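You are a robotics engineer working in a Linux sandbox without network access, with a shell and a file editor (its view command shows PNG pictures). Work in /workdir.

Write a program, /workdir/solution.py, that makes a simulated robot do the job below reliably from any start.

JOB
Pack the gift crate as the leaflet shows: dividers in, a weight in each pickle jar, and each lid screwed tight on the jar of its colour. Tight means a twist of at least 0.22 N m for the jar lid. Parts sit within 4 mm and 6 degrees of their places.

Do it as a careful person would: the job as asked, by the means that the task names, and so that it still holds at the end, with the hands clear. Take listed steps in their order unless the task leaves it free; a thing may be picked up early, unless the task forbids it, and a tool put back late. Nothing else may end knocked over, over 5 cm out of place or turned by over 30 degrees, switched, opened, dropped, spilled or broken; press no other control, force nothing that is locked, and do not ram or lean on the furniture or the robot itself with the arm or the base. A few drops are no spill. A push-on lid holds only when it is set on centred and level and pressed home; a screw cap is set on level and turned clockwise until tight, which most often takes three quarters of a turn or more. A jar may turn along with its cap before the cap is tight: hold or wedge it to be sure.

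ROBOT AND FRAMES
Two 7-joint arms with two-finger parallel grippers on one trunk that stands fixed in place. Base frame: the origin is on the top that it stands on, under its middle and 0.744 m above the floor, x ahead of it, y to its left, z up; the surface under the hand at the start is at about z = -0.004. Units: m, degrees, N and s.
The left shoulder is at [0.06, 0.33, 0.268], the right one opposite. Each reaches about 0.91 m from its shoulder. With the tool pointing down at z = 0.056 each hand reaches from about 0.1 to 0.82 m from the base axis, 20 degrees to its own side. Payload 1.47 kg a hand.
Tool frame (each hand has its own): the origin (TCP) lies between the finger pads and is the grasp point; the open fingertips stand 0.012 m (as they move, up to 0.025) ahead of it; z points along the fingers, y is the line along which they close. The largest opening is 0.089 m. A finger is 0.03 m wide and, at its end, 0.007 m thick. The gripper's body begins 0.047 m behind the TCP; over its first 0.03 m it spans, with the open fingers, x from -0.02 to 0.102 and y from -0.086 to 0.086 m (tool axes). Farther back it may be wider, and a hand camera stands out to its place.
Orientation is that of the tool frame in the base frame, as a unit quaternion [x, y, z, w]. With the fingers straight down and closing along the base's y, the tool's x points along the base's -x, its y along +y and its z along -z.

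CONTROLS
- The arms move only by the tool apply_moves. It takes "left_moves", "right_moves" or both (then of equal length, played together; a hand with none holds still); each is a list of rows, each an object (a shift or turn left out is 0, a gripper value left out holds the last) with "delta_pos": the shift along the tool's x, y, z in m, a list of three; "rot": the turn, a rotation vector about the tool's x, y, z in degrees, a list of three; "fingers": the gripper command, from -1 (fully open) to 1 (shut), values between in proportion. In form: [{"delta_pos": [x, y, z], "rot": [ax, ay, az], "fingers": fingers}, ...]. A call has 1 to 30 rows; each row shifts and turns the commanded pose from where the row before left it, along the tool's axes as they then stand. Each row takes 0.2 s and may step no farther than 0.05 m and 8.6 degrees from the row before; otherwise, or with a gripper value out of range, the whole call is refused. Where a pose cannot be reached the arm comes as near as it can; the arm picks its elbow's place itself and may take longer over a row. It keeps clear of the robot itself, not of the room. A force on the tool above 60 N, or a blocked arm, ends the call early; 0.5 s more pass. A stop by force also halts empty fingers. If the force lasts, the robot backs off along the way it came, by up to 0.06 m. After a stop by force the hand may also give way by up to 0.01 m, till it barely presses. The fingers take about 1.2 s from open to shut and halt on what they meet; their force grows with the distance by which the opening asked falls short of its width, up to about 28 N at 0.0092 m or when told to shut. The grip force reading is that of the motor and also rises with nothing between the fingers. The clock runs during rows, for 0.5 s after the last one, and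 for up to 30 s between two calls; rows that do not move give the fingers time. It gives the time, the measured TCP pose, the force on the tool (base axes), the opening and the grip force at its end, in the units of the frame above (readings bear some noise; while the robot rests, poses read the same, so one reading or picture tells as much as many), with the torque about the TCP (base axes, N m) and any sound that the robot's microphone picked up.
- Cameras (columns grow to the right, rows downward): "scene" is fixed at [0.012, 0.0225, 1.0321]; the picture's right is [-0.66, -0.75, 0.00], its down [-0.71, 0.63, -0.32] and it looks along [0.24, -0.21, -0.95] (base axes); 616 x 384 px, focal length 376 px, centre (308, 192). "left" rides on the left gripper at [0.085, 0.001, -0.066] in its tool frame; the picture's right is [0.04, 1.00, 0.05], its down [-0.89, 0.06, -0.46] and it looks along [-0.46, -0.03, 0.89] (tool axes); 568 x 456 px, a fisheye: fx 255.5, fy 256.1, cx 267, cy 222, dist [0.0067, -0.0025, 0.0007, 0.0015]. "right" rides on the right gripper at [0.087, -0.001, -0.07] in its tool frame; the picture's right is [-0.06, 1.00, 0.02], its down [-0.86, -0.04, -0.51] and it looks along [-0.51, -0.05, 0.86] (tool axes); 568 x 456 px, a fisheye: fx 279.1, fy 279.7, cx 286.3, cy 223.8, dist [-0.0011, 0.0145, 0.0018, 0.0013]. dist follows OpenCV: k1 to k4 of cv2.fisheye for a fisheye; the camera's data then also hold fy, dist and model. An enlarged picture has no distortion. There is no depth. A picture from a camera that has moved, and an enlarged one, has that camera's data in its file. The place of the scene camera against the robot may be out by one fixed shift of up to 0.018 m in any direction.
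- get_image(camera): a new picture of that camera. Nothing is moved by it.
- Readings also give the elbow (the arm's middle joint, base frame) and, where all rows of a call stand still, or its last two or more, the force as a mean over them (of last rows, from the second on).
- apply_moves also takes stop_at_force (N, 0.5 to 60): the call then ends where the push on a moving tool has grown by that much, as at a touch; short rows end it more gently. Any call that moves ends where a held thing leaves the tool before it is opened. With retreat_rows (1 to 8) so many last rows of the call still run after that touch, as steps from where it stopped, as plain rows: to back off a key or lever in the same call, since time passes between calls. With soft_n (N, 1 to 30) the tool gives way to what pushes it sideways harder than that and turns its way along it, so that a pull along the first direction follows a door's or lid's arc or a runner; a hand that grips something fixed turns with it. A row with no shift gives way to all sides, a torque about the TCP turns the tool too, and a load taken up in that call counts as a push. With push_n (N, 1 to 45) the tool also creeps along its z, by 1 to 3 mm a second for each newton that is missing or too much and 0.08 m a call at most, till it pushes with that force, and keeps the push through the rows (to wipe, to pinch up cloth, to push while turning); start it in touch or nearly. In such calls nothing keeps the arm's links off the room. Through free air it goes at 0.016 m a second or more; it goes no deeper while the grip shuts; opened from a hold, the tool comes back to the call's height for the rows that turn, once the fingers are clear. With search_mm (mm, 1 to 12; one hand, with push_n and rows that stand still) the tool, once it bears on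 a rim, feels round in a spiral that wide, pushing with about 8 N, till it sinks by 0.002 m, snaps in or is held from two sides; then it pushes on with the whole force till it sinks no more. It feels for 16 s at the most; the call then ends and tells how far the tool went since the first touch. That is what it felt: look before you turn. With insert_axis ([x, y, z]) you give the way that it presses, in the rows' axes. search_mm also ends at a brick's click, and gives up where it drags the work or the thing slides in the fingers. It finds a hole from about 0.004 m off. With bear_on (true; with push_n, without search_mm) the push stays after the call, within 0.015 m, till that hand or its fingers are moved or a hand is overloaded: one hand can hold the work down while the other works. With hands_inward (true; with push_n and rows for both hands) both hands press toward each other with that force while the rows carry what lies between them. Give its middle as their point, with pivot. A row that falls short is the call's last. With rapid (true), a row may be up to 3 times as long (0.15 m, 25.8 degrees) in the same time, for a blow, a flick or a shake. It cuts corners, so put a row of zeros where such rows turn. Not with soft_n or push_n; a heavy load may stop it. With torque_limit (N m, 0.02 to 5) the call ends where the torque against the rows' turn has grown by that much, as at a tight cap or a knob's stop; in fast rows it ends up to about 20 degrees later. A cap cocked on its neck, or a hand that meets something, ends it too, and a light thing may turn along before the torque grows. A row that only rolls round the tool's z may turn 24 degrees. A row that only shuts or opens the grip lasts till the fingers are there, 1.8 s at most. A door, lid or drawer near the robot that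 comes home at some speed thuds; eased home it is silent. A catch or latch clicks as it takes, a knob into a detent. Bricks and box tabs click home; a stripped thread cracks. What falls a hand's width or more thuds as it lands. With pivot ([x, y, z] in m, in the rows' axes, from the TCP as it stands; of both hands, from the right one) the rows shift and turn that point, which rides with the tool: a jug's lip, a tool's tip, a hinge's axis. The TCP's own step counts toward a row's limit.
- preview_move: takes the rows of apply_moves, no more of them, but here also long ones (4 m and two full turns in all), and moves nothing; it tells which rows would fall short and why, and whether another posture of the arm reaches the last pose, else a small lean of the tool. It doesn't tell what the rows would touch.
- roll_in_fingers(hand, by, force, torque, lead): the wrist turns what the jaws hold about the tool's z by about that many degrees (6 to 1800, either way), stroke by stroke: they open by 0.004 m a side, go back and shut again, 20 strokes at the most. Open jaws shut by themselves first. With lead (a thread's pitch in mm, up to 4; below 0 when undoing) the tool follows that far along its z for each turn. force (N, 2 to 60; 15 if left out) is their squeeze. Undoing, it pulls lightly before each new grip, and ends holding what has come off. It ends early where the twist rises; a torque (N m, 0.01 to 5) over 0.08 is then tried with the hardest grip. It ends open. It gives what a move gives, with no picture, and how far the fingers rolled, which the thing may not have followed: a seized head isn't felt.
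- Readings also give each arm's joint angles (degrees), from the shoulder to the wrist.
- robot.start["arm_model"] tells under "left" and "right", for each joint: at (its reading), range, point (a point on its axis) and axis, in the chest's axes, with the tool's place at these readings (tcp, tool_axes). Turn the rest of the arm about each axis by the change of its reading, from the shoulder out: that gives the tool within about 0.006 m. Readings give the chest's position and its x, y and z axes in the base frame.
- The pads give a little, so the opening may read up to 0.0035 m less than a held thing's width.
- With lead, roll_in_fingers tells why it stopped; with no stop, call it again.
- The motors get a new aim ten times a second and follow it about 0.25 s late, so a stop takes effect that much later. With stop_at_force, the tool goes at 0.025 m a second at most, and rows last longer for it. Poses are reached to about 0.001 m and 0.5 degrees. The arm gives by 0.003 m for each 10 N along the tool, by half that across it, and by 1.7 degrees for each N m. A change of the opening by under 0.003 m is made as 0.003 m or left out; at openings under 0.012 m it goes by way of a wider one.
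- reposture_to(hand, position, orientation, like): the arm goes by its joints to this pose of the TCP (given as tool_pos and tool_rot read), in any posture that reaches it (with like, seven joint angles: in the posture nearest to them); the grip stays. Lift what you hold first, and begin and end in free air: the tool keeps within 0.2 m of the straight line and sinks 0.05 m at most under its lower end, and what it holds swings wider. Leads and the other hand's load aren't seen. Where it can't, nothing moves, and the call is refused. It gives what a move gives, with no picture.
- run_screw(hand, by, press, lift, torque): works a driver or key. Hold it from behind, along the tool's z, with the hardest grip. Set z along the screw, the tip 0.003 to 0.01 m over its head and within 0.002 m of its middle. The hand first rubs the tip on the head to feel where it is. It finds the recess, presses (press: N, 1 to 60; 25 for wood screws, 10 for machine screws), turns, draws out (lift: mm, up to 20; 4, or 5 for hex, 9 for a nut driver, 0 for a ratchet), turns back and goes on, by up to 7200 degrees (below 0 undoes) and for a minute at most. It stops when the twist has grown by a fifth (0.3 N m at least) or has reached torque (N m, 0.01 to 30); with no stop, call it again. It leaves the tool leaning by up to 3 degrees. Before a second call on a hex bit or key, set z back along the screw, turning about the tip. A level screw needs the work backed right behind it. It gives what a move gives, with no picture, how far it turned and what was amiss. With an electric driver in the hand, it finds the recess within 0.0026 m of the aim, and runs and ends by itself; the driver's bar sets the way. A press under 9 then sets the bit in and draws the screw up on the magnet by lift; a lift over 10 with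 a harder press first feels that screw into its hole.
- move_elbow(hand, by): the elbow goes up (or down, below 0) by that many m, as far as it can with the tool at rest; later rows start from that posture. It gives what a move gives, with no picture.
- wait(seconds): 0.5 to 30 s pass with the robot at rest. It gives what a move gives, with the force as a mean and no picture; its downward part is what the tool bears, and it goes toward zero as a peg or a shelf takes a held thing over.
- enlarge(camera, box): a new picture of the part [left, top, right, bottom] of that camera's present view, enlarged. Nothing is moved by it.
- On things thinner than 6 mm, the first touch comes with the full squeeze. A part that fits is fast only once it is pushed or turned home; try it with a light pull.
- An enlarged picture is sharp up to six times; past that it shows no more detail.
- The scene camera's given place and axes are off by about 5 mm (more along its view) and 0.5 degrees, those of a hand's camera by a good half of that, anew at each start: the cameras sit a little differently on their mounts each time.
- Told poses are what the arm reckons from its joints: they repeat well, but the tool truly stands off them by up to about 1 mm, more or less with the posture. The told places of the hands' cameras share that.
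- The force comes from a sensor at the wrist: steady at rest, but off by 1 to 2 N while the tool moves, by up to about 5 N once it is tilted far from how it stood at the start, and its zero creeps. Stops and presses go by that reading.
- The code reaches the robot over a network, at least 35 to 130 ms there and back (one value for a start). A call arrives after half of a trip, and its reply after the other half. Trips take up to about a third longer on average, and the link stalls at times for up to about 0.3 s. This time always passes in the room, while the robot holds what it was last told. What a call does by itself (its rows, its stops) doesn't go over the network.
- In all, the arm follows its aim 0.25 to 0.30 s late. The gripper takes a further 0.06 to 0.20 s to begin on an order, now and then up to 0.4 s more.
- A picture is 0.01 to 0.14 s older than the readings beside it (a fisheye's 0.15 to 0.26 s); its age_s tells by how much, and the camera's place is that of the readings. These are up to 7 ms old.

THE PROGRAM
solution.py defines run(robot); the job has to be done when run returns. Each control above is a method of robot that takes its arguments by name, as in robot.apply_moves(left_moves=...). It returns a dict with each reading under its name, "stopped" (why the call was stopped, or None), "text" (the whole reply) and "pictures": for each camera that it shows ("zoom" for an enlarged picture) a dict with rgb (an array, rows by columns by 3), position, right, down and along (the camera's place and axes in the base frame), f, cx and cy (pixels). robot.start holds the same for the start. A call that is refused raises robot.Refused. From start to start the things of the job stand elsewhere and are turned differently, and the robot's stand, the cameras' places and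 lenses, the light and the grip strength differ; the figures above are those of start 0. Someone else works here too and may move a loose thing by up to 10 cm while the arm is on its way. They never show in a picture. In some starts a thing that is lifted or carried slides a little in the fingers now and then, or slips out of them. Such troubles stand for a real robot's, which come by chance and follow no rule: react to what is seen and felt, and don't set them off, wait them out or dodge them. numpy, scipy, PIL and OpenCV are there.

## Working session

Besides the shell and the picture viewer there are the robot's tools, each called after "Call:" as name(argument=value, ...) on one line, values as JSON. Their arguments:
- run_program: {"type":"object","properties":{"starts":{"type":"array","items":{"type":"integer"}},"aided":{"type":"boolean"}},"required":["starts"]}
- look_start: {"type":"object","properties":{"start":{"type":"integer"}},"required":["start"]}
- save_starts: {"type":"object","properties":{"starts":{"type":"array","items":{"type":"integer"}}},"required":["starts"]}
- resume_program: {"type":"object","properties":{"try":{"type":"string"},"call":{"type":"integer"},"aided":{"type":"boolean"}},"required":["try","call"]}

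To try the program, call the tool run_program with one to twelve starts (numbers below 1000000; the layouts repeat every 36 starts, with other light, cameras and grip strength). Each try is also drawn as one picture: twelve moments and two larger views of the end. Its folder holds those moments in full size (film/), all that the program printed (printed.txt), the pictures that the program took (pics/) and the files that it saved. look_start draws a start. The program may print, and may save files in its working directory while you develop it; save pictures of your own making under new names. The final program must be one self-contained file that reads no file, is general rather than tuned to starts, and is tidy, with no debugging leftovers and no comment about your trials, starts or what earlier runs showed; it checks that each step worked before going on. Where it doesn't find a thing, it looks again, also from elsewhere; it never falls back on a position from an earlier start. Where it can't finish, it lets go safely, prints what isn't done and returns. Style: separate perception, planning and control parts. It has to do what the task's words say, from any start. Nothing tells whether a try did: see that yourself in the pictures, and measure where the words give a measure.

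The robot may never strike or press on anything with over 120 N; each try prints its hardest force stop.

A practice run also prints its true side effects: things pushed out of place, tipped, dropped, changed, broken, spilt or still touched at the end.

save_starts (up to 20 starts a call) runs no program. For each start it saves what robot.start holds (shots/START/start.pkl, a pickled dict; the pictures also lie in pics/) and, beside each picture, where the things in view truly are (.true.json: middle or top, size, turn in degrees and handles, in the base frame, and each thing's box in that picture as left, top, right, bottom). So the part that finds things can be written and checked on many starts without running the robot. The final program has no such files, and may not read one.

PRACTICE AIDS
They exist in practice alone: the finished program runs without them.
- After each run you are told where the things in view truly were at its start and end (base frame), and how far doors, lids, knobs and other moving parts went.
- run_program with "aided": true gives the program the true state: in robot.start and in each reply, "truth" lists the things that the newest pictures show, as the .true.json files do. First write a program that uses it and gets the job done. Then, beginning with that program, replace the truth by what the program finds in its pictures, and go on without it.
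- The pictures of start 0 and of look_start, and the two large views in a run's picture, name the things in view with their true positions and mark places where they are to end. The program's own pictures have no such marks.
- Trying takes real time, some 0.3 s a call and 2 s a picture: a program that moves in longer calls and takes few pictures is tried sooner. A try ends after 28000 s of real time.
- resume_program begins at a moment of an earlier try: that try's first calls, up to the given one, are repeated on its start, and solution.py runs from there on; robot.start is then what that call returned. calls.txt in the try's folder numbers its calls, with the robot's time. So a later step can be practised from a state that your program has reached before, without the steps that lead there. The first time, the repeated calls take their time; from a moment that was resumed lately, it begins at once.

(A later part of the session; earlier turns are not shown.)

```bash
cd /workdir/dev && cat src/c1_fit.py src/c3_parts.py
```

```text
# ======================================================================== perception: edges and outlines

class Plan:
    """A level grid of points, onto which pictures are mapped as if seen from straight above."""

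    def __init__(self, frame, half_x, half_y, step):
        self.frame, self.step = frame, step
        xs, ys = (np.arange(-int(half / step), int(half / step) + 1) * step for half in (half_x, half_y))
        self.points = frame(np.stack([*np.meshgrid(xs, ys), np.zeros((len(ys), len(xs)))], -1))

    def edges(self, view, faint=0.02):
        """Edge directions as complex numbers of doubled angle, of size 1 at a clear edge."""
        pixels = view.project(self.points)
        shrink = self.step * view.focal[0] / abs(view.camera.p[2] - self.frame.p[2])
        tones = cv2.GaussianBlur(view.tones, (0, 0), 0.4 * shrink) if shrink > 1.5 else view.tones
        tones = cv2.GaussianBlur(sample(tones, pixels), (0, 0), 0.6)
        slope = (cv2.Sobel(tones, -1, 1, 0) + 1j * cv2.Sobel(tones, -1, 0, 1)) / 8
        doubled = (slope ** 2).sum(-1)
        return doubled / (abs(doubled) + faint ** 2) * view.shows(self.points)

    def tint(self, view, hue):
        return likeness(view.colours_at(self.points), hue)

    def blend(self, views, layer_of):
        """A layer made from several views; at each point those from straight above count most."""
        weights = [unit(view.camera.p - self.points)[..., 2] ** 8 * view.shows(self.points) for view in views]
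        return sum(weight * layer_of(view) for weight, view in zip(weights, views)) / (sum(weights) + 0.02)

    def mean(self, layer, points, factors=1.0):
        """The mean of a layer under a pattern of points (in the grid's axes) when set on each grid point."""
        cells = np.round(points[:, :2] / self.step).astype(int)
        half = abs(cells).max()
        kernel = np.zeros((2 * half + 1, 2 * half + 1), np.float32)
        np.add.at(kernel, (cells[:, 1] + half, cells[:, 0] + half), factors / len(cells))
        return cv2.filter2D(layer.astype(np.float32), -1, kernel, borderType=cv2.BORDER_CONSTANT)

    def match(self, edges, outline):
        """How well an outline lies along the edges when set on each grid point."""
        across = -(unit(outline[:, 1, :2] - outline[:, 0, :2]) @ [1, 1j]) ** 2
        return sum(self.mean(part(edges), outline[:, 0], part(across)) for part in (np.real, np.imag))

    def best(self, scores):
        index = np.unravel_index(np.argmax(scores), scores.shape)
        return scores[index], self.points[index]


@dataclass
class Edges:
    """For each point of an outline, the picture's edge nearest to it."""
    pixels: np.ndarray
    normals: np.ndarray   # scaled so that they turn pixels into millimetres
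    weights: np.ndarray   # 1 at a clear edge
    inside: np.ndarray

    def gaps(self, view, outline):
        return ((view.project(outline[:, 0]) - self.pixels) * self.normals).sum(1)


def nearest_edges(view, outline, reach):
    pixels = view.project(outline)
    along = unit(pixels[:, 1] - pixels[:, 0])
    normals = along[:, ::-1] * [-1, 1]
    per_mm = view.focal[0] / max(np.median((outline[:, 0] - view.camera.p) @ view.camera.R[:, 2]), 40)
    span = max(reach * per_mm, 2.0)
    step = max(0.5, span / 24)
    offsets = np.arange(-int(span / step) - 2, int(span / step) + 3) * step
    track = pixels[:, :1] + normals[:, None] * offsets[:, None]
    profile = np.mean([sample(view.tones, track + aside * along[:, None]) for aside in (-3, -1.5, 0, 1.5, 3)], 0)
    slope = np.linalg.norm(gaussian_filter1d(profile, 1.0, axis=1, order=1, mode="nearest"), axis=2) / step ** 0.5
    crest = (slope[:, 1:-1] >= slope[:, 2:]) & (slope[:, 1:-1] >= slope[:, :-2])
    rating = crest * np.sqrt(slope[:, 1:-1]) * np.exp(-(offsets[1:-1] / span) ** 2)
    rows, best = np.arange(len(outline)), np.argmax(rating, 1) + 1
    before, top, after = slope[rows, best - 1], slope[rows, best], slope[rows, best + 1]
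    offset = offsets[best] + step * np.clip(0.5 * (before - after) / (before - 2 * top + after - 1e-9), -1, 1)
    inside = view.contains(pixels[:, 0])
    weights = inside * crest.any(1) * np.clip(top / 0.02 - 0.25, 0, 1)
    return Edges(pixels[:, 0] + normals * offset[:, None], normals / per_mm, weights, inside)


@dataclass
class Fit:
    values: np.ndarray
    support: np.ndarray   # for each view, the share of the outline that lies on edges

    @property
    def pose(self):
        return Pose.of(*self.values[:6])

    @property
    def score(self):
        return self.support.mean()


def fit_outline(views, outline_of, guess, spread, reaches, shown=None, tolerance=0.6):
    """Fits the values of a model to the edges in some views.

    outline_of(values, view) is the model. spread tells how far each value may be from its guess
    (0 fixes it); reaches are the distances at which edges are sought, round by round;
    shown may tell for each view which of the outline's points are not hidden.
    """
    guess, spread = np.array(guess, float), np.array(spread, float)
    free = np.diag(spread)[spread > 0]
    change = np.zeros(len(free))

    def edges_within(reach):
        values, found = guess + change @ free, []
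        for view in views:
            edges = nearest_edges(view, outline_of(values, view), reach)
            if shown:
                edges.inside &= shown[view]
                edges.weights *= edges.inside
            found.append(edges)
        return found

    def misfit(trial, found, noise):
        values = guess + trial @ free
        gaps = np.concatenate([e.gaps(v, outline_of(values, v)) for v, e in zip(views, found)]) / noise
        weights = np.concatenate([e.weights for e in found])
        return np.r_[0.5 * weights * gaps / np.sqrt(1 + gaps ** 2 / 4), trial]

    for reach in reaches:
        change = least_squares(misfit, change, args=(edges_within(reach), reach / 4), method="lm",
                               ftol=1e-3, max_nfev=8 * (len(change) + 1)).x
    values = guess + change @ free
    support = [(e.weights * (abs(e.gaps(v, outline_of(values, v))) < tolerance)).sum() / max(e.inside.sum(), 20)
               for v, e in zip(views, edges_within(3 * tolerance))]
    return Fit(values, np.array(support))


# ======================================================================== perception: the loose parts

CRATE_HEIGHT = 44.5
HUES = {"red": 5.0, "yellow": 48.0, "green": 122.0, "purple": 275.0}


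def facing(outline, direction):
    """Adds to an outline the direction from whose side each of its points shows."""
    return np.concatenate([outline, np.broadcast_to(direction, outline[:, 0].shape)[:, None]], 1)


def around(outline, yaws):
    return np.concatenate([outline @ turn([0, 0, yaw]).T for yaw in yaws])


def foot_ring(radius, z):
    ring = circle(radius, z)
    return facing(ring, unit(ring[:, 0] * [1, 1, 0]))


@dataclass(eq=False)
class Shape:
    """A kind of thing. Its frame has the origin in the middle of its top."""
    name: str
    half: tuple                 # of its footprint, along x and y
    rounding: float             # of the footprint's corners
    height: float
    period: float = 0           # the turn after which it looks the same; 0 if it is round
    marker: np.ndarray = None   # a level outline by which it is spotted
    edges: np.ndarray = None    # all its edges, as facing() gives them
    paint: list = None          # patches that bear its colour, in the same form
    hue: float = None           # of a plate, which is spotted as a bar of that colour
    upright: Pose = None        # of a shape that lies on its side: the standing shape's frame in its own

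    @property
    def flat(self):
        return self.height < 6


@dataclass(eq=False)
class Thing:
    shape: Shape
    pose: Pose
    colour: str = ""

    def __str__(self):
        return f"{self.colour} {self.shape.name}".strip()

    def at(self, pose):
        return Thing(self.shape, pose, self.colour)

    def distance(self, points):
        """How far points lie outside the thing's bulk; below 0 inside."""
        own, shape = self.pose.inverse()(points), self.shape
        corner = abs(own[..., :2]) - shape.half + shape.rounding
        aside = np.linalg.norm(np.maximum(corner, 0), axis=-1) + np.minimum(corner.max(-1), 0) - shape.rounding
        return np.maximum(aside, abs(own[..., 2] + shape.height / 2) - shape.height / 2)

    def shown(self, marks, view, screens):
        """Which of its marks face a view's camera and are hidden neither by the fingers nor by the screens."""
        shown = (unit(self.pose.inverse()(view.camera.p) - marks[:, 0]) * marks[:, 2]).sum(1) > 0.12
        rays = np.linspace(self.pose(marks[:, 0]), view.camera.p, 60)[1:]
        for screen in [*screens, *fingers(view.hand, view.opening)]:
            shown &= screen.distance(rays).min(0) > 1
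        return shown


def overlap(part, other, margin=5):
    """Whether the middle of a part would be where another thing stands."""
    middle = part.pose.at_height(min(part.pose.p[2], other.pose.p[2] - 1))
    return other.distance(middle(np.outer(np.linspace(-0.4, 0.4, 9), (part.shape.half[0], 0, 0)))).min() < margin


def fingers(hand, opening):
    shape = Shape("finger", (16, 5.5), 0, 50 + fingertip_lead(opening))
    return [Thing(shape, hand * Pose((0, side * (opening / 2 + 6.5), 50))) for side in (1, -1)]


def crate_shape(scale):
    rim = CRATE_OUTLINE * scale
    return Shape("crate", CRATE_HALF * scale, 0, CRATE_HEIGHT, 180, rim, facing(rim, UP))


def crate_walls(crate):
    """The crate's floor and its four walls."""
    x, y = crate.shape.half
    inner = 50 * x / CRATE_HALF[0]
    boxes = [((x, y), (0, 0, 6 - CRATE_HEIGHT))]
    for side in (0.5, -0.5):
        boxes += [(((x - inner) / 2, y), (side * (x + inner), 0, 0)), ((x, (y - inner) / 2), (0, side * (y + inner), 0))]
    return [Thing(Shape("wall", half, 0, CRATE_HEIGHT + top[2]), crate.pose * Pose(top)) for half, top in boxes]


def jar_shape(scale, height=82.5):
    def label_frame(half, top, bottom):
        frame = rectangle((bottom - top) * height / 2, half * scale, 23.2 * scale, count=8, inset=0.1)
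        return frame[..., ::-1] - UP * (top + bottom) * height / 2

    def across_label(depth, half):
        return line((23.2 * scale, -half * scale, -depth * height), (23.2 * scale, half * scale, -depth * height), 8)

    rim = np.concatenate([circle(18.6 * scale), circle(16.5 * scale)])
    label = facing(np.concatenate([label_frame(14.1, 0.30, 0.605), label_frame(12.6, 0.38, 0.53)]), (1, 0, 0))
    side = np.concatenate([label, facing(across_label(0.30, 14.1), UP)])
    paint = facing(np.concatenate([across_label(depth, 14) for depth in np.linspace(0.32, 0.58, 12)]), (1, 0, 0))
    quarters = (0, 90, 180, 270)
    return Shape("jar", (23 * scale, 23 * scale), 5, height, 90, rim,
                 np.concatenate([facing(rim, UP), around(side, quarters)]), [around(paint, [yaw]) for yaw in quarters])


def lid_shape(scale, height=14.5):
    radius = 21.4 * scale
    top = circle(radius, -0.5, 72)
    paint = np.concatenate([circle(share * radius, 0, 12) for share in (0.3, 0.6, 0.85)])
    return Shape("lid", (radius, radius), radius, height, 0, top,
                 np.concatenate([facing(top, UP), foot_ring(radius, -height)]), [facing(paint, UP)])


def weight_shape(scale, height=19.5):
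    radius = 14.4 * scale
    disc, knob = circle(radius, 3.5 - height, 72), circle(6.4 * scale, -1.5, 24)
    paint = np.concatenate([circle(0.2 * radius, 0, 12), circle(0.75 * radius, 5 - height, 12)])
    return Shape("weight", (radius, radius), radius, height, 0, disc,
                 facing(np.concatenate([disc, knob]), UP), [facing(paint, UP)])


def divider_shape(name, hue, length, thickness, height=46.5):
    x, y = length / 2, thickness / 2
    top = around(np.concatenate([line((-x, y, 0), (x, y, 0), 30, 0.02), line((x, -y, 0), (x, y, 0), 4, 0.35)]), (0, 180))
    face = np.concatenate([line((end, y, 0), (end, y, -height), 8) for end in (x, -x)]
                          + [line((-x, y, -height), (x, y, -height), 16)])
    paint = line((-x, 0, 0), (x, 0, 0), 60, 0.01)
    return Shape(name, (x, y), 0, height, 180, top,
                 np.concatenate([facing(top, UP), around(facing(face, (0, 1, 0)), (0, 180))]), [facing(paint, UP)], hue)


def lying_jar(jar):
    """Its origin is the middle of the label that faces up, and x points to its mouth."""
    mouth, foot, y, neck = 0.4525 * jar.height, -0.5475 * jar.height, jar.half[1], 0.81 * jar.half[1]
    upright = Pose((mouth, 0, -y), turn([0, 90, 0]))
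    label = upright(jar.edges[jar.edges[:, 2, 0] < -0.9, :2])
    rim = upright(circle(neck))
    flanks = [line((start, side * half, z), (end, side * half, z), 10)
              for start, end, half, z in ((mouth - 12, mouth, neck, -y), (foot + 3, 14, y, -8)) for side in (1, -1)]
    edges = np.concatenate([label, rim[rim[:, 0, 2] > -y], line((foot, -y, -4), (foot, y, -4), 8, 0.3), *flanks])
    return Shape("jar", (-foot, y), 0, 2 * y, 360, label, facing(edges, UP), [facing(upright(jar.paint[2][:, :2]), UP)],
                 upright=upright)


def lying_divider(divider):
    """The long divider has its notch in its top edge, the short one in its foot."""
    x, y, thickness = divider.half[0], divider.height / 2, 2 * divider.half[1]
    mouth = y if divider.name == "long divider" else -y
    notch = [line((side * thickness, 0, 0), (side * thickness, mouth, 0), 8) for side in (0.6, -0.6)]
    face = np.concatenate([rectangle(x, y, count=20), *notch])
    paint = np.concatenate([line((-x, share * y, 0), (x, share * y, 0), 20, 0.03) for share in (-0.6, 0, 0.6)])
    return Shape(divider.name, (x, y), 0, thickness, 360, face, facing(face, UP), [facing(paint, UP)], divider.hue,
                 Pose((0, y, -thickness / 2), turn([-90, 0, 0])))


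def lying(shape):
    return lying_divider(shape) if shape.hue else lying_jar(shape)


def make_shapes(scale):
    shapes = [jar_shape(scale), lid_shape(scale), weight_shape(scale),
              divider_shape("long divider", 22, 117.8 * scale, 3.6 * scale),
              divider_shape("short divider", 122, 106.7 * scale, 3.6 * scale)]
    return {shape.name: shape for shape in shapes}


def spot(views, shape, area, half, step, rises=(0,), least=0.25):
    """Likely poses of a shape whose top is about level with the middle of an area, the likeliest first."""
    yaws = np.arange(0, 180, 90 * step / max(shape.half)) if shape.period > 90 else [0]
    flank, best = 2 * shape.half[1] + 6, None
    for rise in rises:
        plan = Plan(area.shifted(UP * (rise + shape.marker[0, 0, 2])), *half, step)
        edges = plan.blend(views, plan.edges)
        tint = shape.hue and plan.blend(views, lambda view: plan.tint(view, shape.hue))
        for yaw in yaws:
            scores = plan.match(edges, around(shape.marker, [yaw]))
            if shape.hue:
                bar, *flanks = (plan.mean(tint, around(shape.paint[0][:, 0] + (0, y, 0), [yaw])) for y in (0, flank, -flank))
                scores *= 2 * np.maximum(2 * bar - sum(flanks), 0)
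            layer = np.dstack(np.broadcast_arrays(scores, rise, yaw))
            best = layer if best is None else np.where(layer[..., :1] > best[..., :1], layer, best)
    peaks = (best[..., 0] == maximum_filter(best[..., 0], int(20 / step))) & (best[..., 0] > least)
    found = sorted(zip(best[peaks].tolist(), plan.points[peaks].tolist()), reverse=True)
    return [(score, Pose.of(x, y, area.p[2] + rise, area.yaw + yaw)) for (score, rise, yaw), (x, y, _) in found]


def fit_thing(views, thing, spread, reaches, screens):
    """Fits a thing's pose, and with it a stretch of its height; screens(view) lists what may hide it."""
    shown = {view: thing.shown(thing.shape.edges, view, screens(view)) for view in views}

    def outline_of(values, view):
        return Pose.of(*values[:6])(thing.shape.edges[:, :2] * [1, 1, values[6]])

    return fit_outline(views, outline_of, np.r_[thing.pose.numbers(), 1], np.r_[spread, 0.02], reaches, shown)


def label_paint(colours):
    """The colour of a label's frame, judged against the label's white."""
    white = np.percentile(colours, 90, axis=0) + 1
    chroma = np.ptp(colours / white, axis=1)
    return np.median(colours[chroma >= np.percentile(chroma, 70)], 0) / white * white.mean()


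def paint_of(views, thing):
    """The hue and saturation of a thing's paint."""
    total = np.ones(3)
    for view, patch in itertools.product(views, thing.shape.paint):
        colours = view.colours_at(thing.pose(patch[:, 0]))[thing.shown(patch, view, ())]
        if len(colours) > len(patch) / 3:
            total += label_paint(colours) if thing.shape.name == "jar" else np.median(colours, 0)
    return cv2.cvtColor(np.float32([[total]]), cv2.COLOR_RGB2HSV)[0, 0, :2]


def colour_name(hue):
    return min(HUES, key=lambda name: abs(wrap(hue - HUES[name])))


def best_fit(views, things, spread, reaches, screens):
    return max((fit_thing(views, thing, spread, reaches, screens) for thing in things), key=lambda fit: fit.score)


def recognise(views, shape, place, screens):
    """The part that close views show near a place, or None. The first view is from above."""
    reach = max(shape.half) + 35
    rises = (0,) if shape.hue else (-12, -6, 0, 6)
    rough = [pose for _, pose in spot(views[:1], shape, Pose(place), (reach, reach), 1.2, rises)[:2]]
    if not rough:
        return None
    level = [5, 5, 1 if shape.hue else 10, 5 * bool(shape.period), 0, 0]
    if shape.hue:
        starts = [pose.at_height(place[2]) * Pose((x, y, 0)) for pose in rough for x in (-3, 3) for y in (-3, 0, 3)]
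    elif shape.period:
        starts = [pose.at_height(place[2]) * Pose.of(0, 0, 0, yaw) for pose in rough for yaw in range(0, 90, 10)]
    else:
        starts = [pose.at_height(place[2] + rise) for pose in rough for rise in rises]
    fit = best_fit(views, [Thing(shape, pose) for pose in starts], level, (5, 2.5, 1.2), screens)
    fit = fit_thing(views, Thing(shape, fit.pose), level, (3, 1.5, 0.8), screens)
    if not shape.period:
        starts = [Pose.of(*rough[0].p[:2], place[2] - 6, 0, *(tilt * toward(way))[:2])
                  for tilt in (15, 35) for way in range(0, 360, 60)]
        offset = shape.marker[0, 0] * UP
        things = [Thing(shape, pose.shifted(offset) * Pose(-offset)) for pose in starts]
        tilted = best_fit(views, things, [5, 5, 10, 0, 20, 20], (7, 4, 2, 1), screens)
        if tilted.score > fit.score + 0.08 and tilted.pose.tilt > 5:
            fit = tilted
    hue, saturation = paint_of(views, Thing(shape, fit.pose))
    log("recognise", shape.name, fit.values, fit.support, hue, saturation)  # DEV
    suits = saturation < 0.4 if shape.name == "weight" else saturation > 0.15
    if shape.hue:
        suits &= abs(wrap(hue - shape.hue)) < 45
    if fit.score < (0.72 if shape.hue else 0.6) or fit.support.min() < 0.4 or not suits:
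        return None
    return Thing(shape, fit.pose, colour_name(hue) if shape.name in ("jar", "lid") else "")


def off_colour(views, part):
    """By how many degrees of hue, up to 30, a part differs from what the views show in its place."""
    shape = part.shape
    if not shape.hue:
        return 30 * (colour_name(paint_of(views, part)[0]) != part.colour)
    lattice = np.array(list(itertools.product(np.linspace(-0.9, 0.9, 12), (-0.7, 0, 0.7), (-0.15, -0.5, -0.85))))
    colours = np.array([view.colours_at(part.pose(lattice * (*shape.half, shape.height))) for view in views])
    return np.minimum(abs(wrap(cv2.cvtColor(colours, cv2.COLOR_RGB2HSV)[..., 0] - shape.hue)), 30).mean()


def recognise_fallen(views, shapes, colour, area, reach):
    """The best match for a part in an area, as one of its shapes and however tilted, with its score."""
    def refit(part, changes):
        fit = best_fit(views, [part.at(part.pose * change) for change in changes], [6, 6, 12, 8, 15, 15], (8, 4, 2, 1),
                       lambda view: ())
        return (fit.score + fit.support.min()) / 2 - off_colour(views, part.at(fit.pose)) / 60, part.at(fit.pose)

    tilts = ((0, 0), (30, 0), (-30, 0), (0, 25), (0, -25))
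    found = []
    for shape, rise in itertools.product(shapes, (0, 20, 40)):
        yaws = {90: (0, 30, 60), 180: (0,), 360: (0, 180)}[shape.period]
        changes = [Pose.of(0, 0, 0, yaw, *tilt) for yaw in yaws for tilt in tilts]
        places = spot(views[:1], shape, area.shifted(UP * (shape.height + rise)), (reach, reach), 1.5, least=0.1)
        found += [refit(Thing(shape, pose, colour), changes) for _, pose in places[:3]]
    jolts = [Pose.of(*sign * row) for row in np.diag([10, 6, 15, 180, 15, 15]) for sign in (1, -1)]
    for count in (3, 1):
        found += [refit(part, jolts) for _, part in sorted(found, key=itemgetter(0))[-count:]]
    return max(found, key=itemgetter(0), default=(0, None))


def fit_held(view, held, play=1.0):
    """Fits a part's pose in the hand's frame; play is how far it may have slid along the pads."""
    shown = {view: held.at(view.hand * held.pose).shown(held.shape.edges, view, ())}
    spread = [play, 0.5, play, bool(held.shape.period), 0.5, 1]

    def outline_of(values, _):
        return (view.hand * Pose.of(*values[:6]))(held.shape.edges[:, :2])

    return fit_outline([view], outline_of, held.pose.numbers(), spread, (2.5, 1.2, 0.7), shown)


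def slide_since(before, view, held):
    """How far a held part has slid since an earlier fit, where a view shows that clearly."""
    if fit_held(view, held.at(before.pose), 0.3).score < before.score - 0.28:
        fit = max((fit_held(view, held.at(before.pose.shifted((x, 0, z))), 2.5)
                   for x, z in itertools.product((-4, 0, 4), (-7, -3, 0, 3, 7))), key=lambda fit: fit.score)
        if fit.score > before.score - 0.12:
            return (fit.pose.p - before.pose.p) * [1, 0, 1]
    return np.zeros(3)


def track_crate(views, crate, scale, screens):
    """Fits the crate where it was, and where it may have been pushed to."""
    _, pushed, _ = spot_crate(views[0], crate.pose.p, 130, crate.pose.yaw + np.arange(-15, 16, 1.5), [scale], 1.2)
    return best_fit(views, [crate, crate.at(pushed)], [3, 3, 1, 2, 0, 0], (2.5, 1.2, 0.7), screens)
```

```bash
cd /workdir/dev && cat src/f_look.py src/e_control.py
```

```text
# ======================================================================== control: looking about

CARRY_HEIGHT = 110.0   # over the board, of the lowest point of a hand or its load
COUNTS = {"lid": 4, "weight": 4, "short divider": 1, "long divider": 1, "jar": 4}
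LOOKOUTS = [(400, -100), (400, 150), (400, -400), (400, 400), (480, -250), (480, 250), (300, 0)]
CALIBRATION_VIEWS = [(-125, 0, 200), (-125, 25, 200), (-60, 0, 280), (0, 0, 190), (60, 0, 280), (125, 0, 200),
                     (125, 25, 200)]   # roll, lean and the camera's height


class Workplace:
    """Looks about with the hands' cameras and keeps track of what is where."""

    def __init__(self, robot):
        self.all_arms = [Arm(robot, "left"), Arm(robot, "right")]
        self.arms = self.all_arms   # those that reach the crate
        self.arm = None             # the one that is out; the other waits aside
        self.crate = self.board = self.table = self.scale = self.shapes = None
        self.bench = Pose(UP * 20)  # on the board, where the crate stood at first
        self.fixtures, self.loose, self.packed = [], [], []
        self.failed = {arm: [] for arm in self.arms}   # the grasps that did not work in this step

    @property
    def ground(self):
        return self.bench.p[2]

    def obstacles(self, but=None):
        things = [self.table, self.board, *crate_walls(self.crate), *self.fixtures, *self.loose, *self.packed]
        return [thing for thing in things if thing is not but]

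    def park(self, arm):
        """Takes an arm out of the other's way. There may be a wall beside it, so it swings little and elbow up."""
        arm.move(Pose.of(*arm.aim.p[:2], max(arm.aim.p[2], 220), arm.aim.yaw))
        arm.unwind()
        arm.straighten()
        arm.go(Pose.of(*(arm.shoulder + 320 * toward(25 * arm.sign))[:2], 280, 0))
        arm.straighten()

    def use(self, arm):
        if self.arm not in (None, arm):
            self.park(self.arm)
        self.arm = arm
        return arm

    def travel(self, goal):
        """Moves the arm that is out, and what it holds, over everything that stands on the board."""
        arm = self.arm
        clear = self.ground + CARRY_HEIGHT + (arm.held.shape.height - arm.held.pose.p[2] if arm.held else 30)
        if arm.aim.p[2] < clear - 2:
            arm.go(arm.aim.at_height(clear), 20)
        arm.go(goal.at_height(max(goal.p[2], clear)), 25 if arm.held else 35)
        if goal.p[2] < clear:
            arm.go(goal, 20)
        elif goal.p[2] > clear + 50 and not arm.held:
            arm.straighten()

    def watch(self, target, height, aside=0.0, yaw=None, arms=None):
        """Brings the nearest arm's camera over a point; tells whether one gets there."""
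        for arm in sorted(arms or self.arms, key=lambda arm: flat_distance(arm.shoulder, target) - 60 * (arm is self.arm)):
            hand = vantage(arm.shoulder, arm.lens, target, height, aside,
                           bearing(target - arm.shoulder) if yaw is None else yaw, self.fixtures)
            if hand:
                self.use(arm)
                self.travel(hand)
                return True
        return False

    def find_crate(self, lookouts, arms):
        for x, y in lookouts:
            if not self.watch(np.array([x, y, 50.0]), 330, 30, 0, arms):
                continue
            score, pose, scale = spot_crate(self.arm.look(), (x - 30, y, 50), 280, range(-88, 92, 4),
                                            np.arange(0.96, 1.22, 0.04), 2.5)
            log("crate wide", score, pose.numbers(), scale)  # DEV
            if score > 0.42 and self.watch(pose.p, 230, 30, None, arms):
                score, pose, scale = spot_crate(self.arm.look_closely(pose.p, 115), pose.p, 125,
                                                pose.yaw + np.arange(-6, 7, 1.5), np.arange(0.94, 1.25, 0.015), 1.2)
                log("crate close", score, pose.numbers(), scale)  # DEV
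                if score > 0.5:
                    return pose, scale
        raise Trouble("the crate was not found")

    def calibrate(self, crate, scale):
        """Views the crate from all sides, to measure it and how each camera sits on its hand."""
        by_distance = sorted(self.all_arms, key=lambda arm: flat_distance(arm.shoulder, crate.p))
        self.arms = by_distance[:1] + [arm for arm in by_distance[1:] if flat_distance(arm.shoulder, crate.p) < 640]
        fits = []
        for arm in self.arms:
            self.use(arm)
            arm.mount, views = Pose(), []
            for roll, lean, height in CALIBRATION_VIEWS:
                yaw = bearing(crate.p - arm.shoulder) + roll
                eye = crate.p + UP * height + toward(yaw) * (-10 if lean else 50)
                arm.move(Pose.of(*eye, yaw) * Pose(R=turn([0, -lean, 0])) * Pose(-arm.lens.p))
                views.append(arm.look_closely(crate.p, 100))
            fit, arm.mount = fit_crate_and_mount(views, crate, scale)
            log("calibrated", arm.side, fit.values, fit.support)  # DEV
            if fit.score < 0.7:
                raise Trouble("the views of the crate do not agree")
            fits.append(fit.values)
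        values = np.mean(fits, 0)
        self.scale = values[6]
        self.shapes = make_shapes(self.scale)
        self.crate = Thing(crate_shape(self.scale), Pose.of(*values[:4]))
        self.bench = self.crate.pose.shifted(-UP * CRATE_HEIGHT)
        self.table = Thing(Shape("table", (2000, 2000), 0, 100), Pose(UP * (self.ground - 12)))
        self.fixtures = [Thing(Shape("arm", (75, 75), 75, 350), Pose(arm.shoulder + UP * 70)) for arm in self.all_arms]

    def face_leaflet(self, along, height):
        """Leans the hand so that its camera faces the leaflet's slope, that far to the left of the crate."""
        middle = self.bench((70, along, height))
        arm = self.use(min(self.arms, key=lambda arm: flat_distance(arm.shoulder, middle) - 150 * (arm is self.arm)))
        side = np.copysign(90, wrap(bearing(middle - arm.shoulder) - self.bench.yaw))
        arm.move(Pose(middle, self.bench.R) * Pose.of(0, 0, 0, side, 0, -30) * Pose((130, 0, 0) - arm.lens.p))

    def read_leaflet(self):
        """The colours of the jars in the order of their steps, each with its cell."""
        for along, height in ((20, 400), (-80, 360), (120, 360), (20, 320)):
            self.face_leaflet(along, height)
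            clearness, plan, cells = read_plan(self.arm.look(), leaflet_plane(self.crate.pose))
            log("plan", clearness, cells)  # DEV
            if clearness < 0.33:
                continue
            self.face_leaflet(self.bench.inverse()(plan.p)[1] + 80, height)
            badges = [plan * Pose((*badge, 0)) for badge in BADGES]
            clearness, order = read_order([self.arm.look_closely(badge.p, 40) for badge in badges], badges)
            log("order", clearness, [CELLS.index(cells[c]) for c in order])  # DEV
            if clearness > 0.08:
                leaflet = Thing(Shape("leaflet", (215, 155), 0, 30), plan * Pose((-125, 108, 3)))
                behind = Pose(leaflet.pose((0, 75, 0)), self.bench.R) * Pose((200, 0, 700))
                self.fixtures += [leaflet, Thing(Shape("wall", (200, 2000), 0, 1000), behind)]
                return {colour: cells[colour] for colour in order}
        raise Trouble("the leaflet could not be read")

    def survey(self, widen=0):
        """Looks the board over and notes where parts seem to be; widen shifts the views and admits weaker hints."""
        views = []
        stations = [(x + 35 * widen * np.sign(x), y * (1 + widen / 8)) for x, ys in
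                    ((115, (0, 130, 260, 390, -130, -260, -390)), (-55, (80, 200, 330, -80, -200, -330))) for y in ys]
        first = self.arm.sign
        for x, y in sorted(stations, key=lambda s: (s[1] * first < 0, s[0] < 0, abs(s[1]) * np.sign(s[0]))):
            if self.watch(self.bench((x, y, 0)), 335, 0, self.bench.yaw):
                views.append(self.arm.look())
        self.board = self.board or find_board(views, self.bench)
        self.loose = [part for part in self.loose if overlap(part, self.crate)]
        for name, count in COUNTS.items():
            missing = count - sum(part.shape.name == name for part in self.packed)
            if not missing:
                continue
            shape, room = self.shapes[name], len(self.loose) + missing + 2 * widen
            area = self.bench * Pose((20, 0, shape.height))
            rises = (0,) if shape.hue else (-12, -8, -4, 0, 4)
            for score, pose in spot(views, shape, area, (260 + 40 * widen, 480 + 50 * widen), 1.5, rises):
                hint = Thing(shape, pose)
                taken = (overlap(hint, self.crate, 12 if shape.hue else 5)
                         or any(overlap(hint, other) for other in self.loose + self.fixtures))
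                if len(self.loose) < room and not taken:
                    self.loose.append(hint)
                    log("hint", name, score, pose.numbers()[:4])  # DEV
                    if name == "lid":
                        above = min(views, key=lambda view: flat_distance(view.camera.p, pose.p))
                        hint.colour = colour_name(paint_of([above], hint)[0])

    def handy_arms(self, place):
        """The arms that can take a part at a place from straight above and have not failed to twice."""
        arms = [arm for arm in self.arms if len(self.failed[arm]) < 2 and flat_distance(arm.shoulder, place) < 690]
        if from_shoulders(self.arm.shoulder, place) < 195:
            return arms
        return [arm for arm in arms if 235 < flat_distance(arm.shoulder, place) < 600] or arms

    def levels(self, hint):
        """The heights at which a part may stand: on the ground or, if it fell there, on what the crate holds."""
        if hint.pose.p[2] - hint.shape.height < self.ground + 30 or not overlap(hint, self.crate, 40):
            return [self.ground]
        top = max(thing.pose.p[2] for thing in [self.crate, *self.packed] if thing.shape is not hint.shape)
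        return [self.ground, top, top - 15]

    def inspect(self, hint, level):
        """Takes two close looks at where a part seems to stand. Gives the part or None."""
        shape, views = hint.shape, []
        place = hint.pose.at_height(level + shape.height).p
        yaw = self.bench.yaw + wrap(hint.pose.yaw + 90 - self.bench.yaw, 180) if shape.hue else None
        height = max(215 - shape.height, 160)
        for aside in (0, 85):
            if not self.watch(place, height, aside, yaw, [self.arm] if views else self.handy_arms(place)):
                return None
            views.append(self.arm.look_closely(place - UP * shape.height / 4, 1.1 * max(shape.half) + 25))
        return recognise(views, shape, place, self.screens)

    def inspect_fall(self, hint):
        """Looks round where a jar or a divider was, as it may have toppled; then closely. Gives the part or None."""
        shape, part = self.shapes[hint.shape.name], hint
        for height, reach in ((290, 150), (200, 1.1 * max(shape.half[0], shape.height / 2) + 20)):
            place, views = part.pose.at_height(self.ground).p, []
            for aside, yaw in ((0, 0), (0.42, 55), (0.42, -55)):
                arms = [self.arm] if views else self.handy_arms(place)
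                if not self.watch(place + UP * 25, height, aside * height, self.bench.yaw + yaw, arms):
                    return None
                views.append(self.arm.look_closely(place + UP * 25, 0.8 * reach))
            score, part = recognise_fallen(views, [shape, lying(shape)], hint.colour, Pose(place), reach)
            log("fallen", score, part and (part, bool(part.shape.upright)) [1], part and part.pose, true(shape.name, place))  # DEV
            if score < 0.3:
                return None
        return part if score > 0.6 else None

    def sightings(self, hint):
        """What ever more thorough looks show where a part seems to be."""
        if not hint.shape.upright:
            for level in self.levels(hint):
                yield self.inspect(hint, level)
        tall = hint.shape.hue or (hint.shape.name == "jar" and hint.colour)
        if tall and flat_distance(hint.pose.p, self.bench.p) < 380:
            yield self.inspect_fall(hint)

    def verify(self, hint):
        """Replaces a note of where a part seems to be by what close looks show. Gives the part or None."""
        self.loose.remove(hint)
        for part in self.sightings(hint):
            if part and not any(part.shape is other.shape and flat_distance(part.pose.p, other.pose.p) < 12
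                                for other in self.packed):
                self.loose = [other for other in self.loose if not overlap(part, other)] + [part]
                return part
        return None

    def find(self, name, colour=""):
        """A loose part, freshly measured."""
        for widen in (None, 0, 1, 0.5):
            if widen is not None:
                self.survey(widen)
            hints = [hint for hint in self.loose if hint.shape.name == name and (hint.colour in ("", colour) or widen)]
            hints.sort(key=lambda hint: (hint.colour != colour, not overlap(hint, self.crate),
                                         flat_distance(hint.pose.p, self.arm.shoulder)))
            for hint in hints:
                part = hint in self.loose and self.verify(hint)
                if part and part.colour == colour:
                    return part
        raise Stuck(f"no {colour or 'loose'} {name} was found")

    def screens(self, view, but=None):
        """What may hide a thing in the crate from a view."""
        held = [self.arm.held.at(view.hand * self.arm.held.pose)] if self.arm.held else []
        return [thing for thing in [*crate_walls(self.crate), *self.packed, *held] if thing is not but]

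    def shift_crate(self, pose):
        change = pose * self.crate.pose.inverse()
        for thing in [self.crate, *self.packed]:
            thing.pose = change * thing.pose

    def view_crate(self, hover):
        """Views the crate from a hand's pose given in its frame and from beside that, and notes where it stands."""
        for _ in range(3):
            views, before = [], self.crate.pose
            for back in (65, 0):
                self.travel((before * hover).shifted(-back * toward((before * hover).yaw)))
                views.append(self.arm.look_closely(before((0, 0, 15)), 105))
            fit = track_crate(views, self.crate, self.scale, self.screens)
            log("crate", fit.values[:4], fit.support, true("gift crate", before.p))  # DEV
            if fit.score < 0.6:
                self.shift_crate(self.find_crate([before.p[:2]], [self.arm])[0].at_height(before.p[2]))
                continue
            self.shift_crate(fit.pose)
            if flat_distance(fit.pose.p, before.p) < 10:
                return views
        raise Trouble("the crate does not show clearly")


# ======================================================================== control: the arms

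GIVE = np.array([0.2, 0.2, 0.3])   # of an arm, in mm for each newton


def finger_row(opening):
    return {"fingers": float(np.clip(1 - 2 * opening / WIDEST_OPENING, -1, 1))}


class Arm:
    """One arm with its gripper and camera."""

    def __init__(self, robot, side):
        self.robot, self.side = robot, side
        self.reply = robot.start
        joint = np.array(robot.start["arm_model"][side]["point"][0])
        self.shoulder = (np.array(robot.start["chest position"]) + joint) * 1000
        self.sign = 1 if side == "left" else -1
        self.aim = self.pose
        self.mount = Pose()
        self.flex = -GIVE * UP   # how far to aim beyond the hand for each newton of a push straight down
        self.held = None   # the thing in the fingers, with its pose in the hand's frame
        self.frame = View(robot.start["pictures"][side], Pose(), Pose())   # the camera's field, in the hand's frame
        self.lens = self.frame.camera = self.pose.inverse() * self.frame.camera

    def reading(self, name):
        return np.array(self.reply[f"{self.side}_{name}"], float)

    @property
    def pose(self):
        axes = Rotation.from_quat(self.reading("tool_rot")).as_matrix()
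        return Pose(self.reading("tool_pos") * 1000, axes @ HAND_TO_TOOL)

    @property
    def opening(self):
        return float(self.reading("opening")) * 1000

    @property
    def load(self):
        """The held thing where it now is."""
        return self.held.at(self.pose * self.held.pose)

    def play(self, rows, **options):
        """Runs rows and tells why they stopped early, or None."""
        for first in range(0, len(rows), 30):
            self.reply = self.robot.apply_moves(**{f"{self.side}_moves": rows[first:first + 30]}, **options)
            if self.reply["stopped"]:
                break
        if self.held and ("left the tool" in str(self.reply["stopped"]) or self.opening < 1.5):
            part, self.held, self.aim = self.load, None, self.pose
            raise Slipped(part)
        return self.reply["stopped"]

    def rows_through(self, poses):
        rows = []
        for before, after in zip([self.aim] + poses, poses):
            step = before.inverse() * after
            rows.append({"delta_pos": (HAND_TO_TOOL @ step.p / 1000).tolist(),
                         "rot": (HAND_TO_TOOL @ turn_of(step.R)).tolist()})
        return rows

    def move(self, goal, stride=35.0, **options):
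        """Goes to a pose and tells why it stopped early, or None."""
        return self.follow(path(self.shoulder, self.aim, goal, stride), **options)

    def follow(self, poses, **options):
        return self.settle(poses[-1], self.play(self.rows_through(poses), **options))

    def settle(self, goal, stopped):
        """Notes what the motors now aim at, after a move to a goal; tells why it was not reached, or None."""
        miss = goal.inverse() * self.pose
        if stopped or np.linalg.norm(miss.p) > 3 or np.linalg.norm(turn_of(miss.R)) > 2:
            self.aim = self.pose
            return stopped or "fell short"
        self.aim = goal * Pose(miss.p * 0.6, turn(turn_of(miss.R) * 0.3))
        return None

    def go(self, goal, stride=35.0):
        stopped = self.move(goal, stride)
        if stopped == "fell short":
            stopped = self.move(goal, min(stride, 10))
        if stopped:
            raise Trouble(f"the {self.side} arm did not get to {np.round(goal.p)}: {stopped}")

    def creep(self, goal, stride=1.3, force=5.0):
        """Goes slowly to a pose; tells whether it got there without meeting anything."""
        poses = path(self.shoulder, self.aim, goal, stride)
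        return not any(self.follow(poses[first:first + 12], stop_at_force=force) for first in range(0, len(poses), 12))

    def strain(self, poses, **options):
        """Aims at poses that something keeps the hand from; tells why it stopped early, or None."""
        stopped = self.play(self.rows_through(poses), **options)
        self.aim = self.pose if stopped else poses[-1]
        return stopped

    def press_down(self, force):
        """Sinks until what is below bears about that force, then eases off."""
        for _ in range(10):
            missing = force - self.reading("wrist_force")[2]
            if missing < force / 4:
                break
            self.strain([self.aim.shifted(-UP * np.clip(GIVE[2] * missing, 1, 2.5))] * 2)
        self.ease_off()

    def ease_off(self):
        self.strain([self.aim.at_height(self.pose.p[2])])

    def twist(self, hand, yaws, push, **options):
        """Turns the hand from a pose through some yaws while it pushes straight down on what it grips.

        The arm flexes sideways under a push, so the force that is felt corrects the way in which it aims.
        """
        stopped = self.strain([hand.shifted(self.flex * push) * Pose.of(0, 0, 0, yaw) for yaw in yaws], **options)
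        if not stopped:
            self.flex = np.clip(self.flex + 0.7 * GIVE * (self.reading("wrist_force") / push - UP), -2 * GIVE, 2 * GIVE)
        return stopped

    def regrip(self, goal, opening):
        """Eases off, opens the fingers, turns the hand to a pose and shuts them again."""
        eased = Pose(goal.p, self.pose.R)
        first, *rows = self.rows_through([eased] + path(self.shoulder, eased, goal, 5))
        self.settle(goal, self.play([first, {}, finger_row(opening), *rows, {}, finger_row(0)]))

    def unwind(self):
        """Rolls the hand back from near its joint's limit."""
        roll = self.sign * self.reading("joint angles")[6]
        if abs(roll) > 100:
            self.follow([self.aim * Pose.of(0, 0, 0, -np.sign(roll) * yaw) for yaw in range(8, 81, 8)])

    def straighten(self):
        """Brings a drifted elbow back into the arm's upright plane; for use in free air."""
        joints = self.reading("joint angles")
        if abs(joints[2]) < 40:
            return
        out = bearing(self.pose.p - self.shoulder)
        joints[[0, 2, 4, 6]] = -self.sign * out, 0, 0, self.sign * wrap(self.pose.yaw - out)
        try:
            self.reply = self.robot.reposture_to(hand=self.side, position=self.reading("tool_pos").tolist(),
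                                                 orientation=self.reading("tool_rot").tolist(), like=joints.tolist())
        except self.robot.Refused:
            return
        self.aim = self.pose

    def set_opening(self, opening):
        self.play([finger_row(opening)] * 3)

    def draw_off(self, opening):
        """Eases off, opens the fingers and lifts them clear."""
        self.strain([self.pose])
        self.set_opening(opening)
        self.go(self.aim.shifted(UP * 25), 5)

    def rest(self):
        self.reply = self.robot.wait(seconds=0.5)

    def look(self):
        self.rest()
        return View(self.robot.get_image(camera=self.side)["pictures"][self.side], self.mount, self.pose, self.opening)

    def look_closely(self, centre, radius):
        """An enlarged picture of a ball about a point."""
        ring = Pose(centre, self.pose.R)(circle(radius)[:, 0])
        return self.look_at(np.r_[ring + UP * radius / 4, ring - UP * radius / 4])

    def view_held(self):
        return self.look_at(self.load.pose(self.held.shape.edges[:, 0]), 35)

    def look_at(self, points, margin=0):
        """An enlarged picture of some points."""
        self.rest()
        pixels = self.frame.project(self.pose.inverse()(points))
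        low = np.clip(pixels.min(0) - margin, 0, self.frame.size - 60)
        high = np.clip(pixels.max(0) + margin, low + 60, self.frame.size)
        reply = self.robot.enlarge(camera=self.side, box=[int(v) for v in (*low, *high)])
        return View(reply["pictures"]["zoom"], self.mount, self.pose, self.opening)
```

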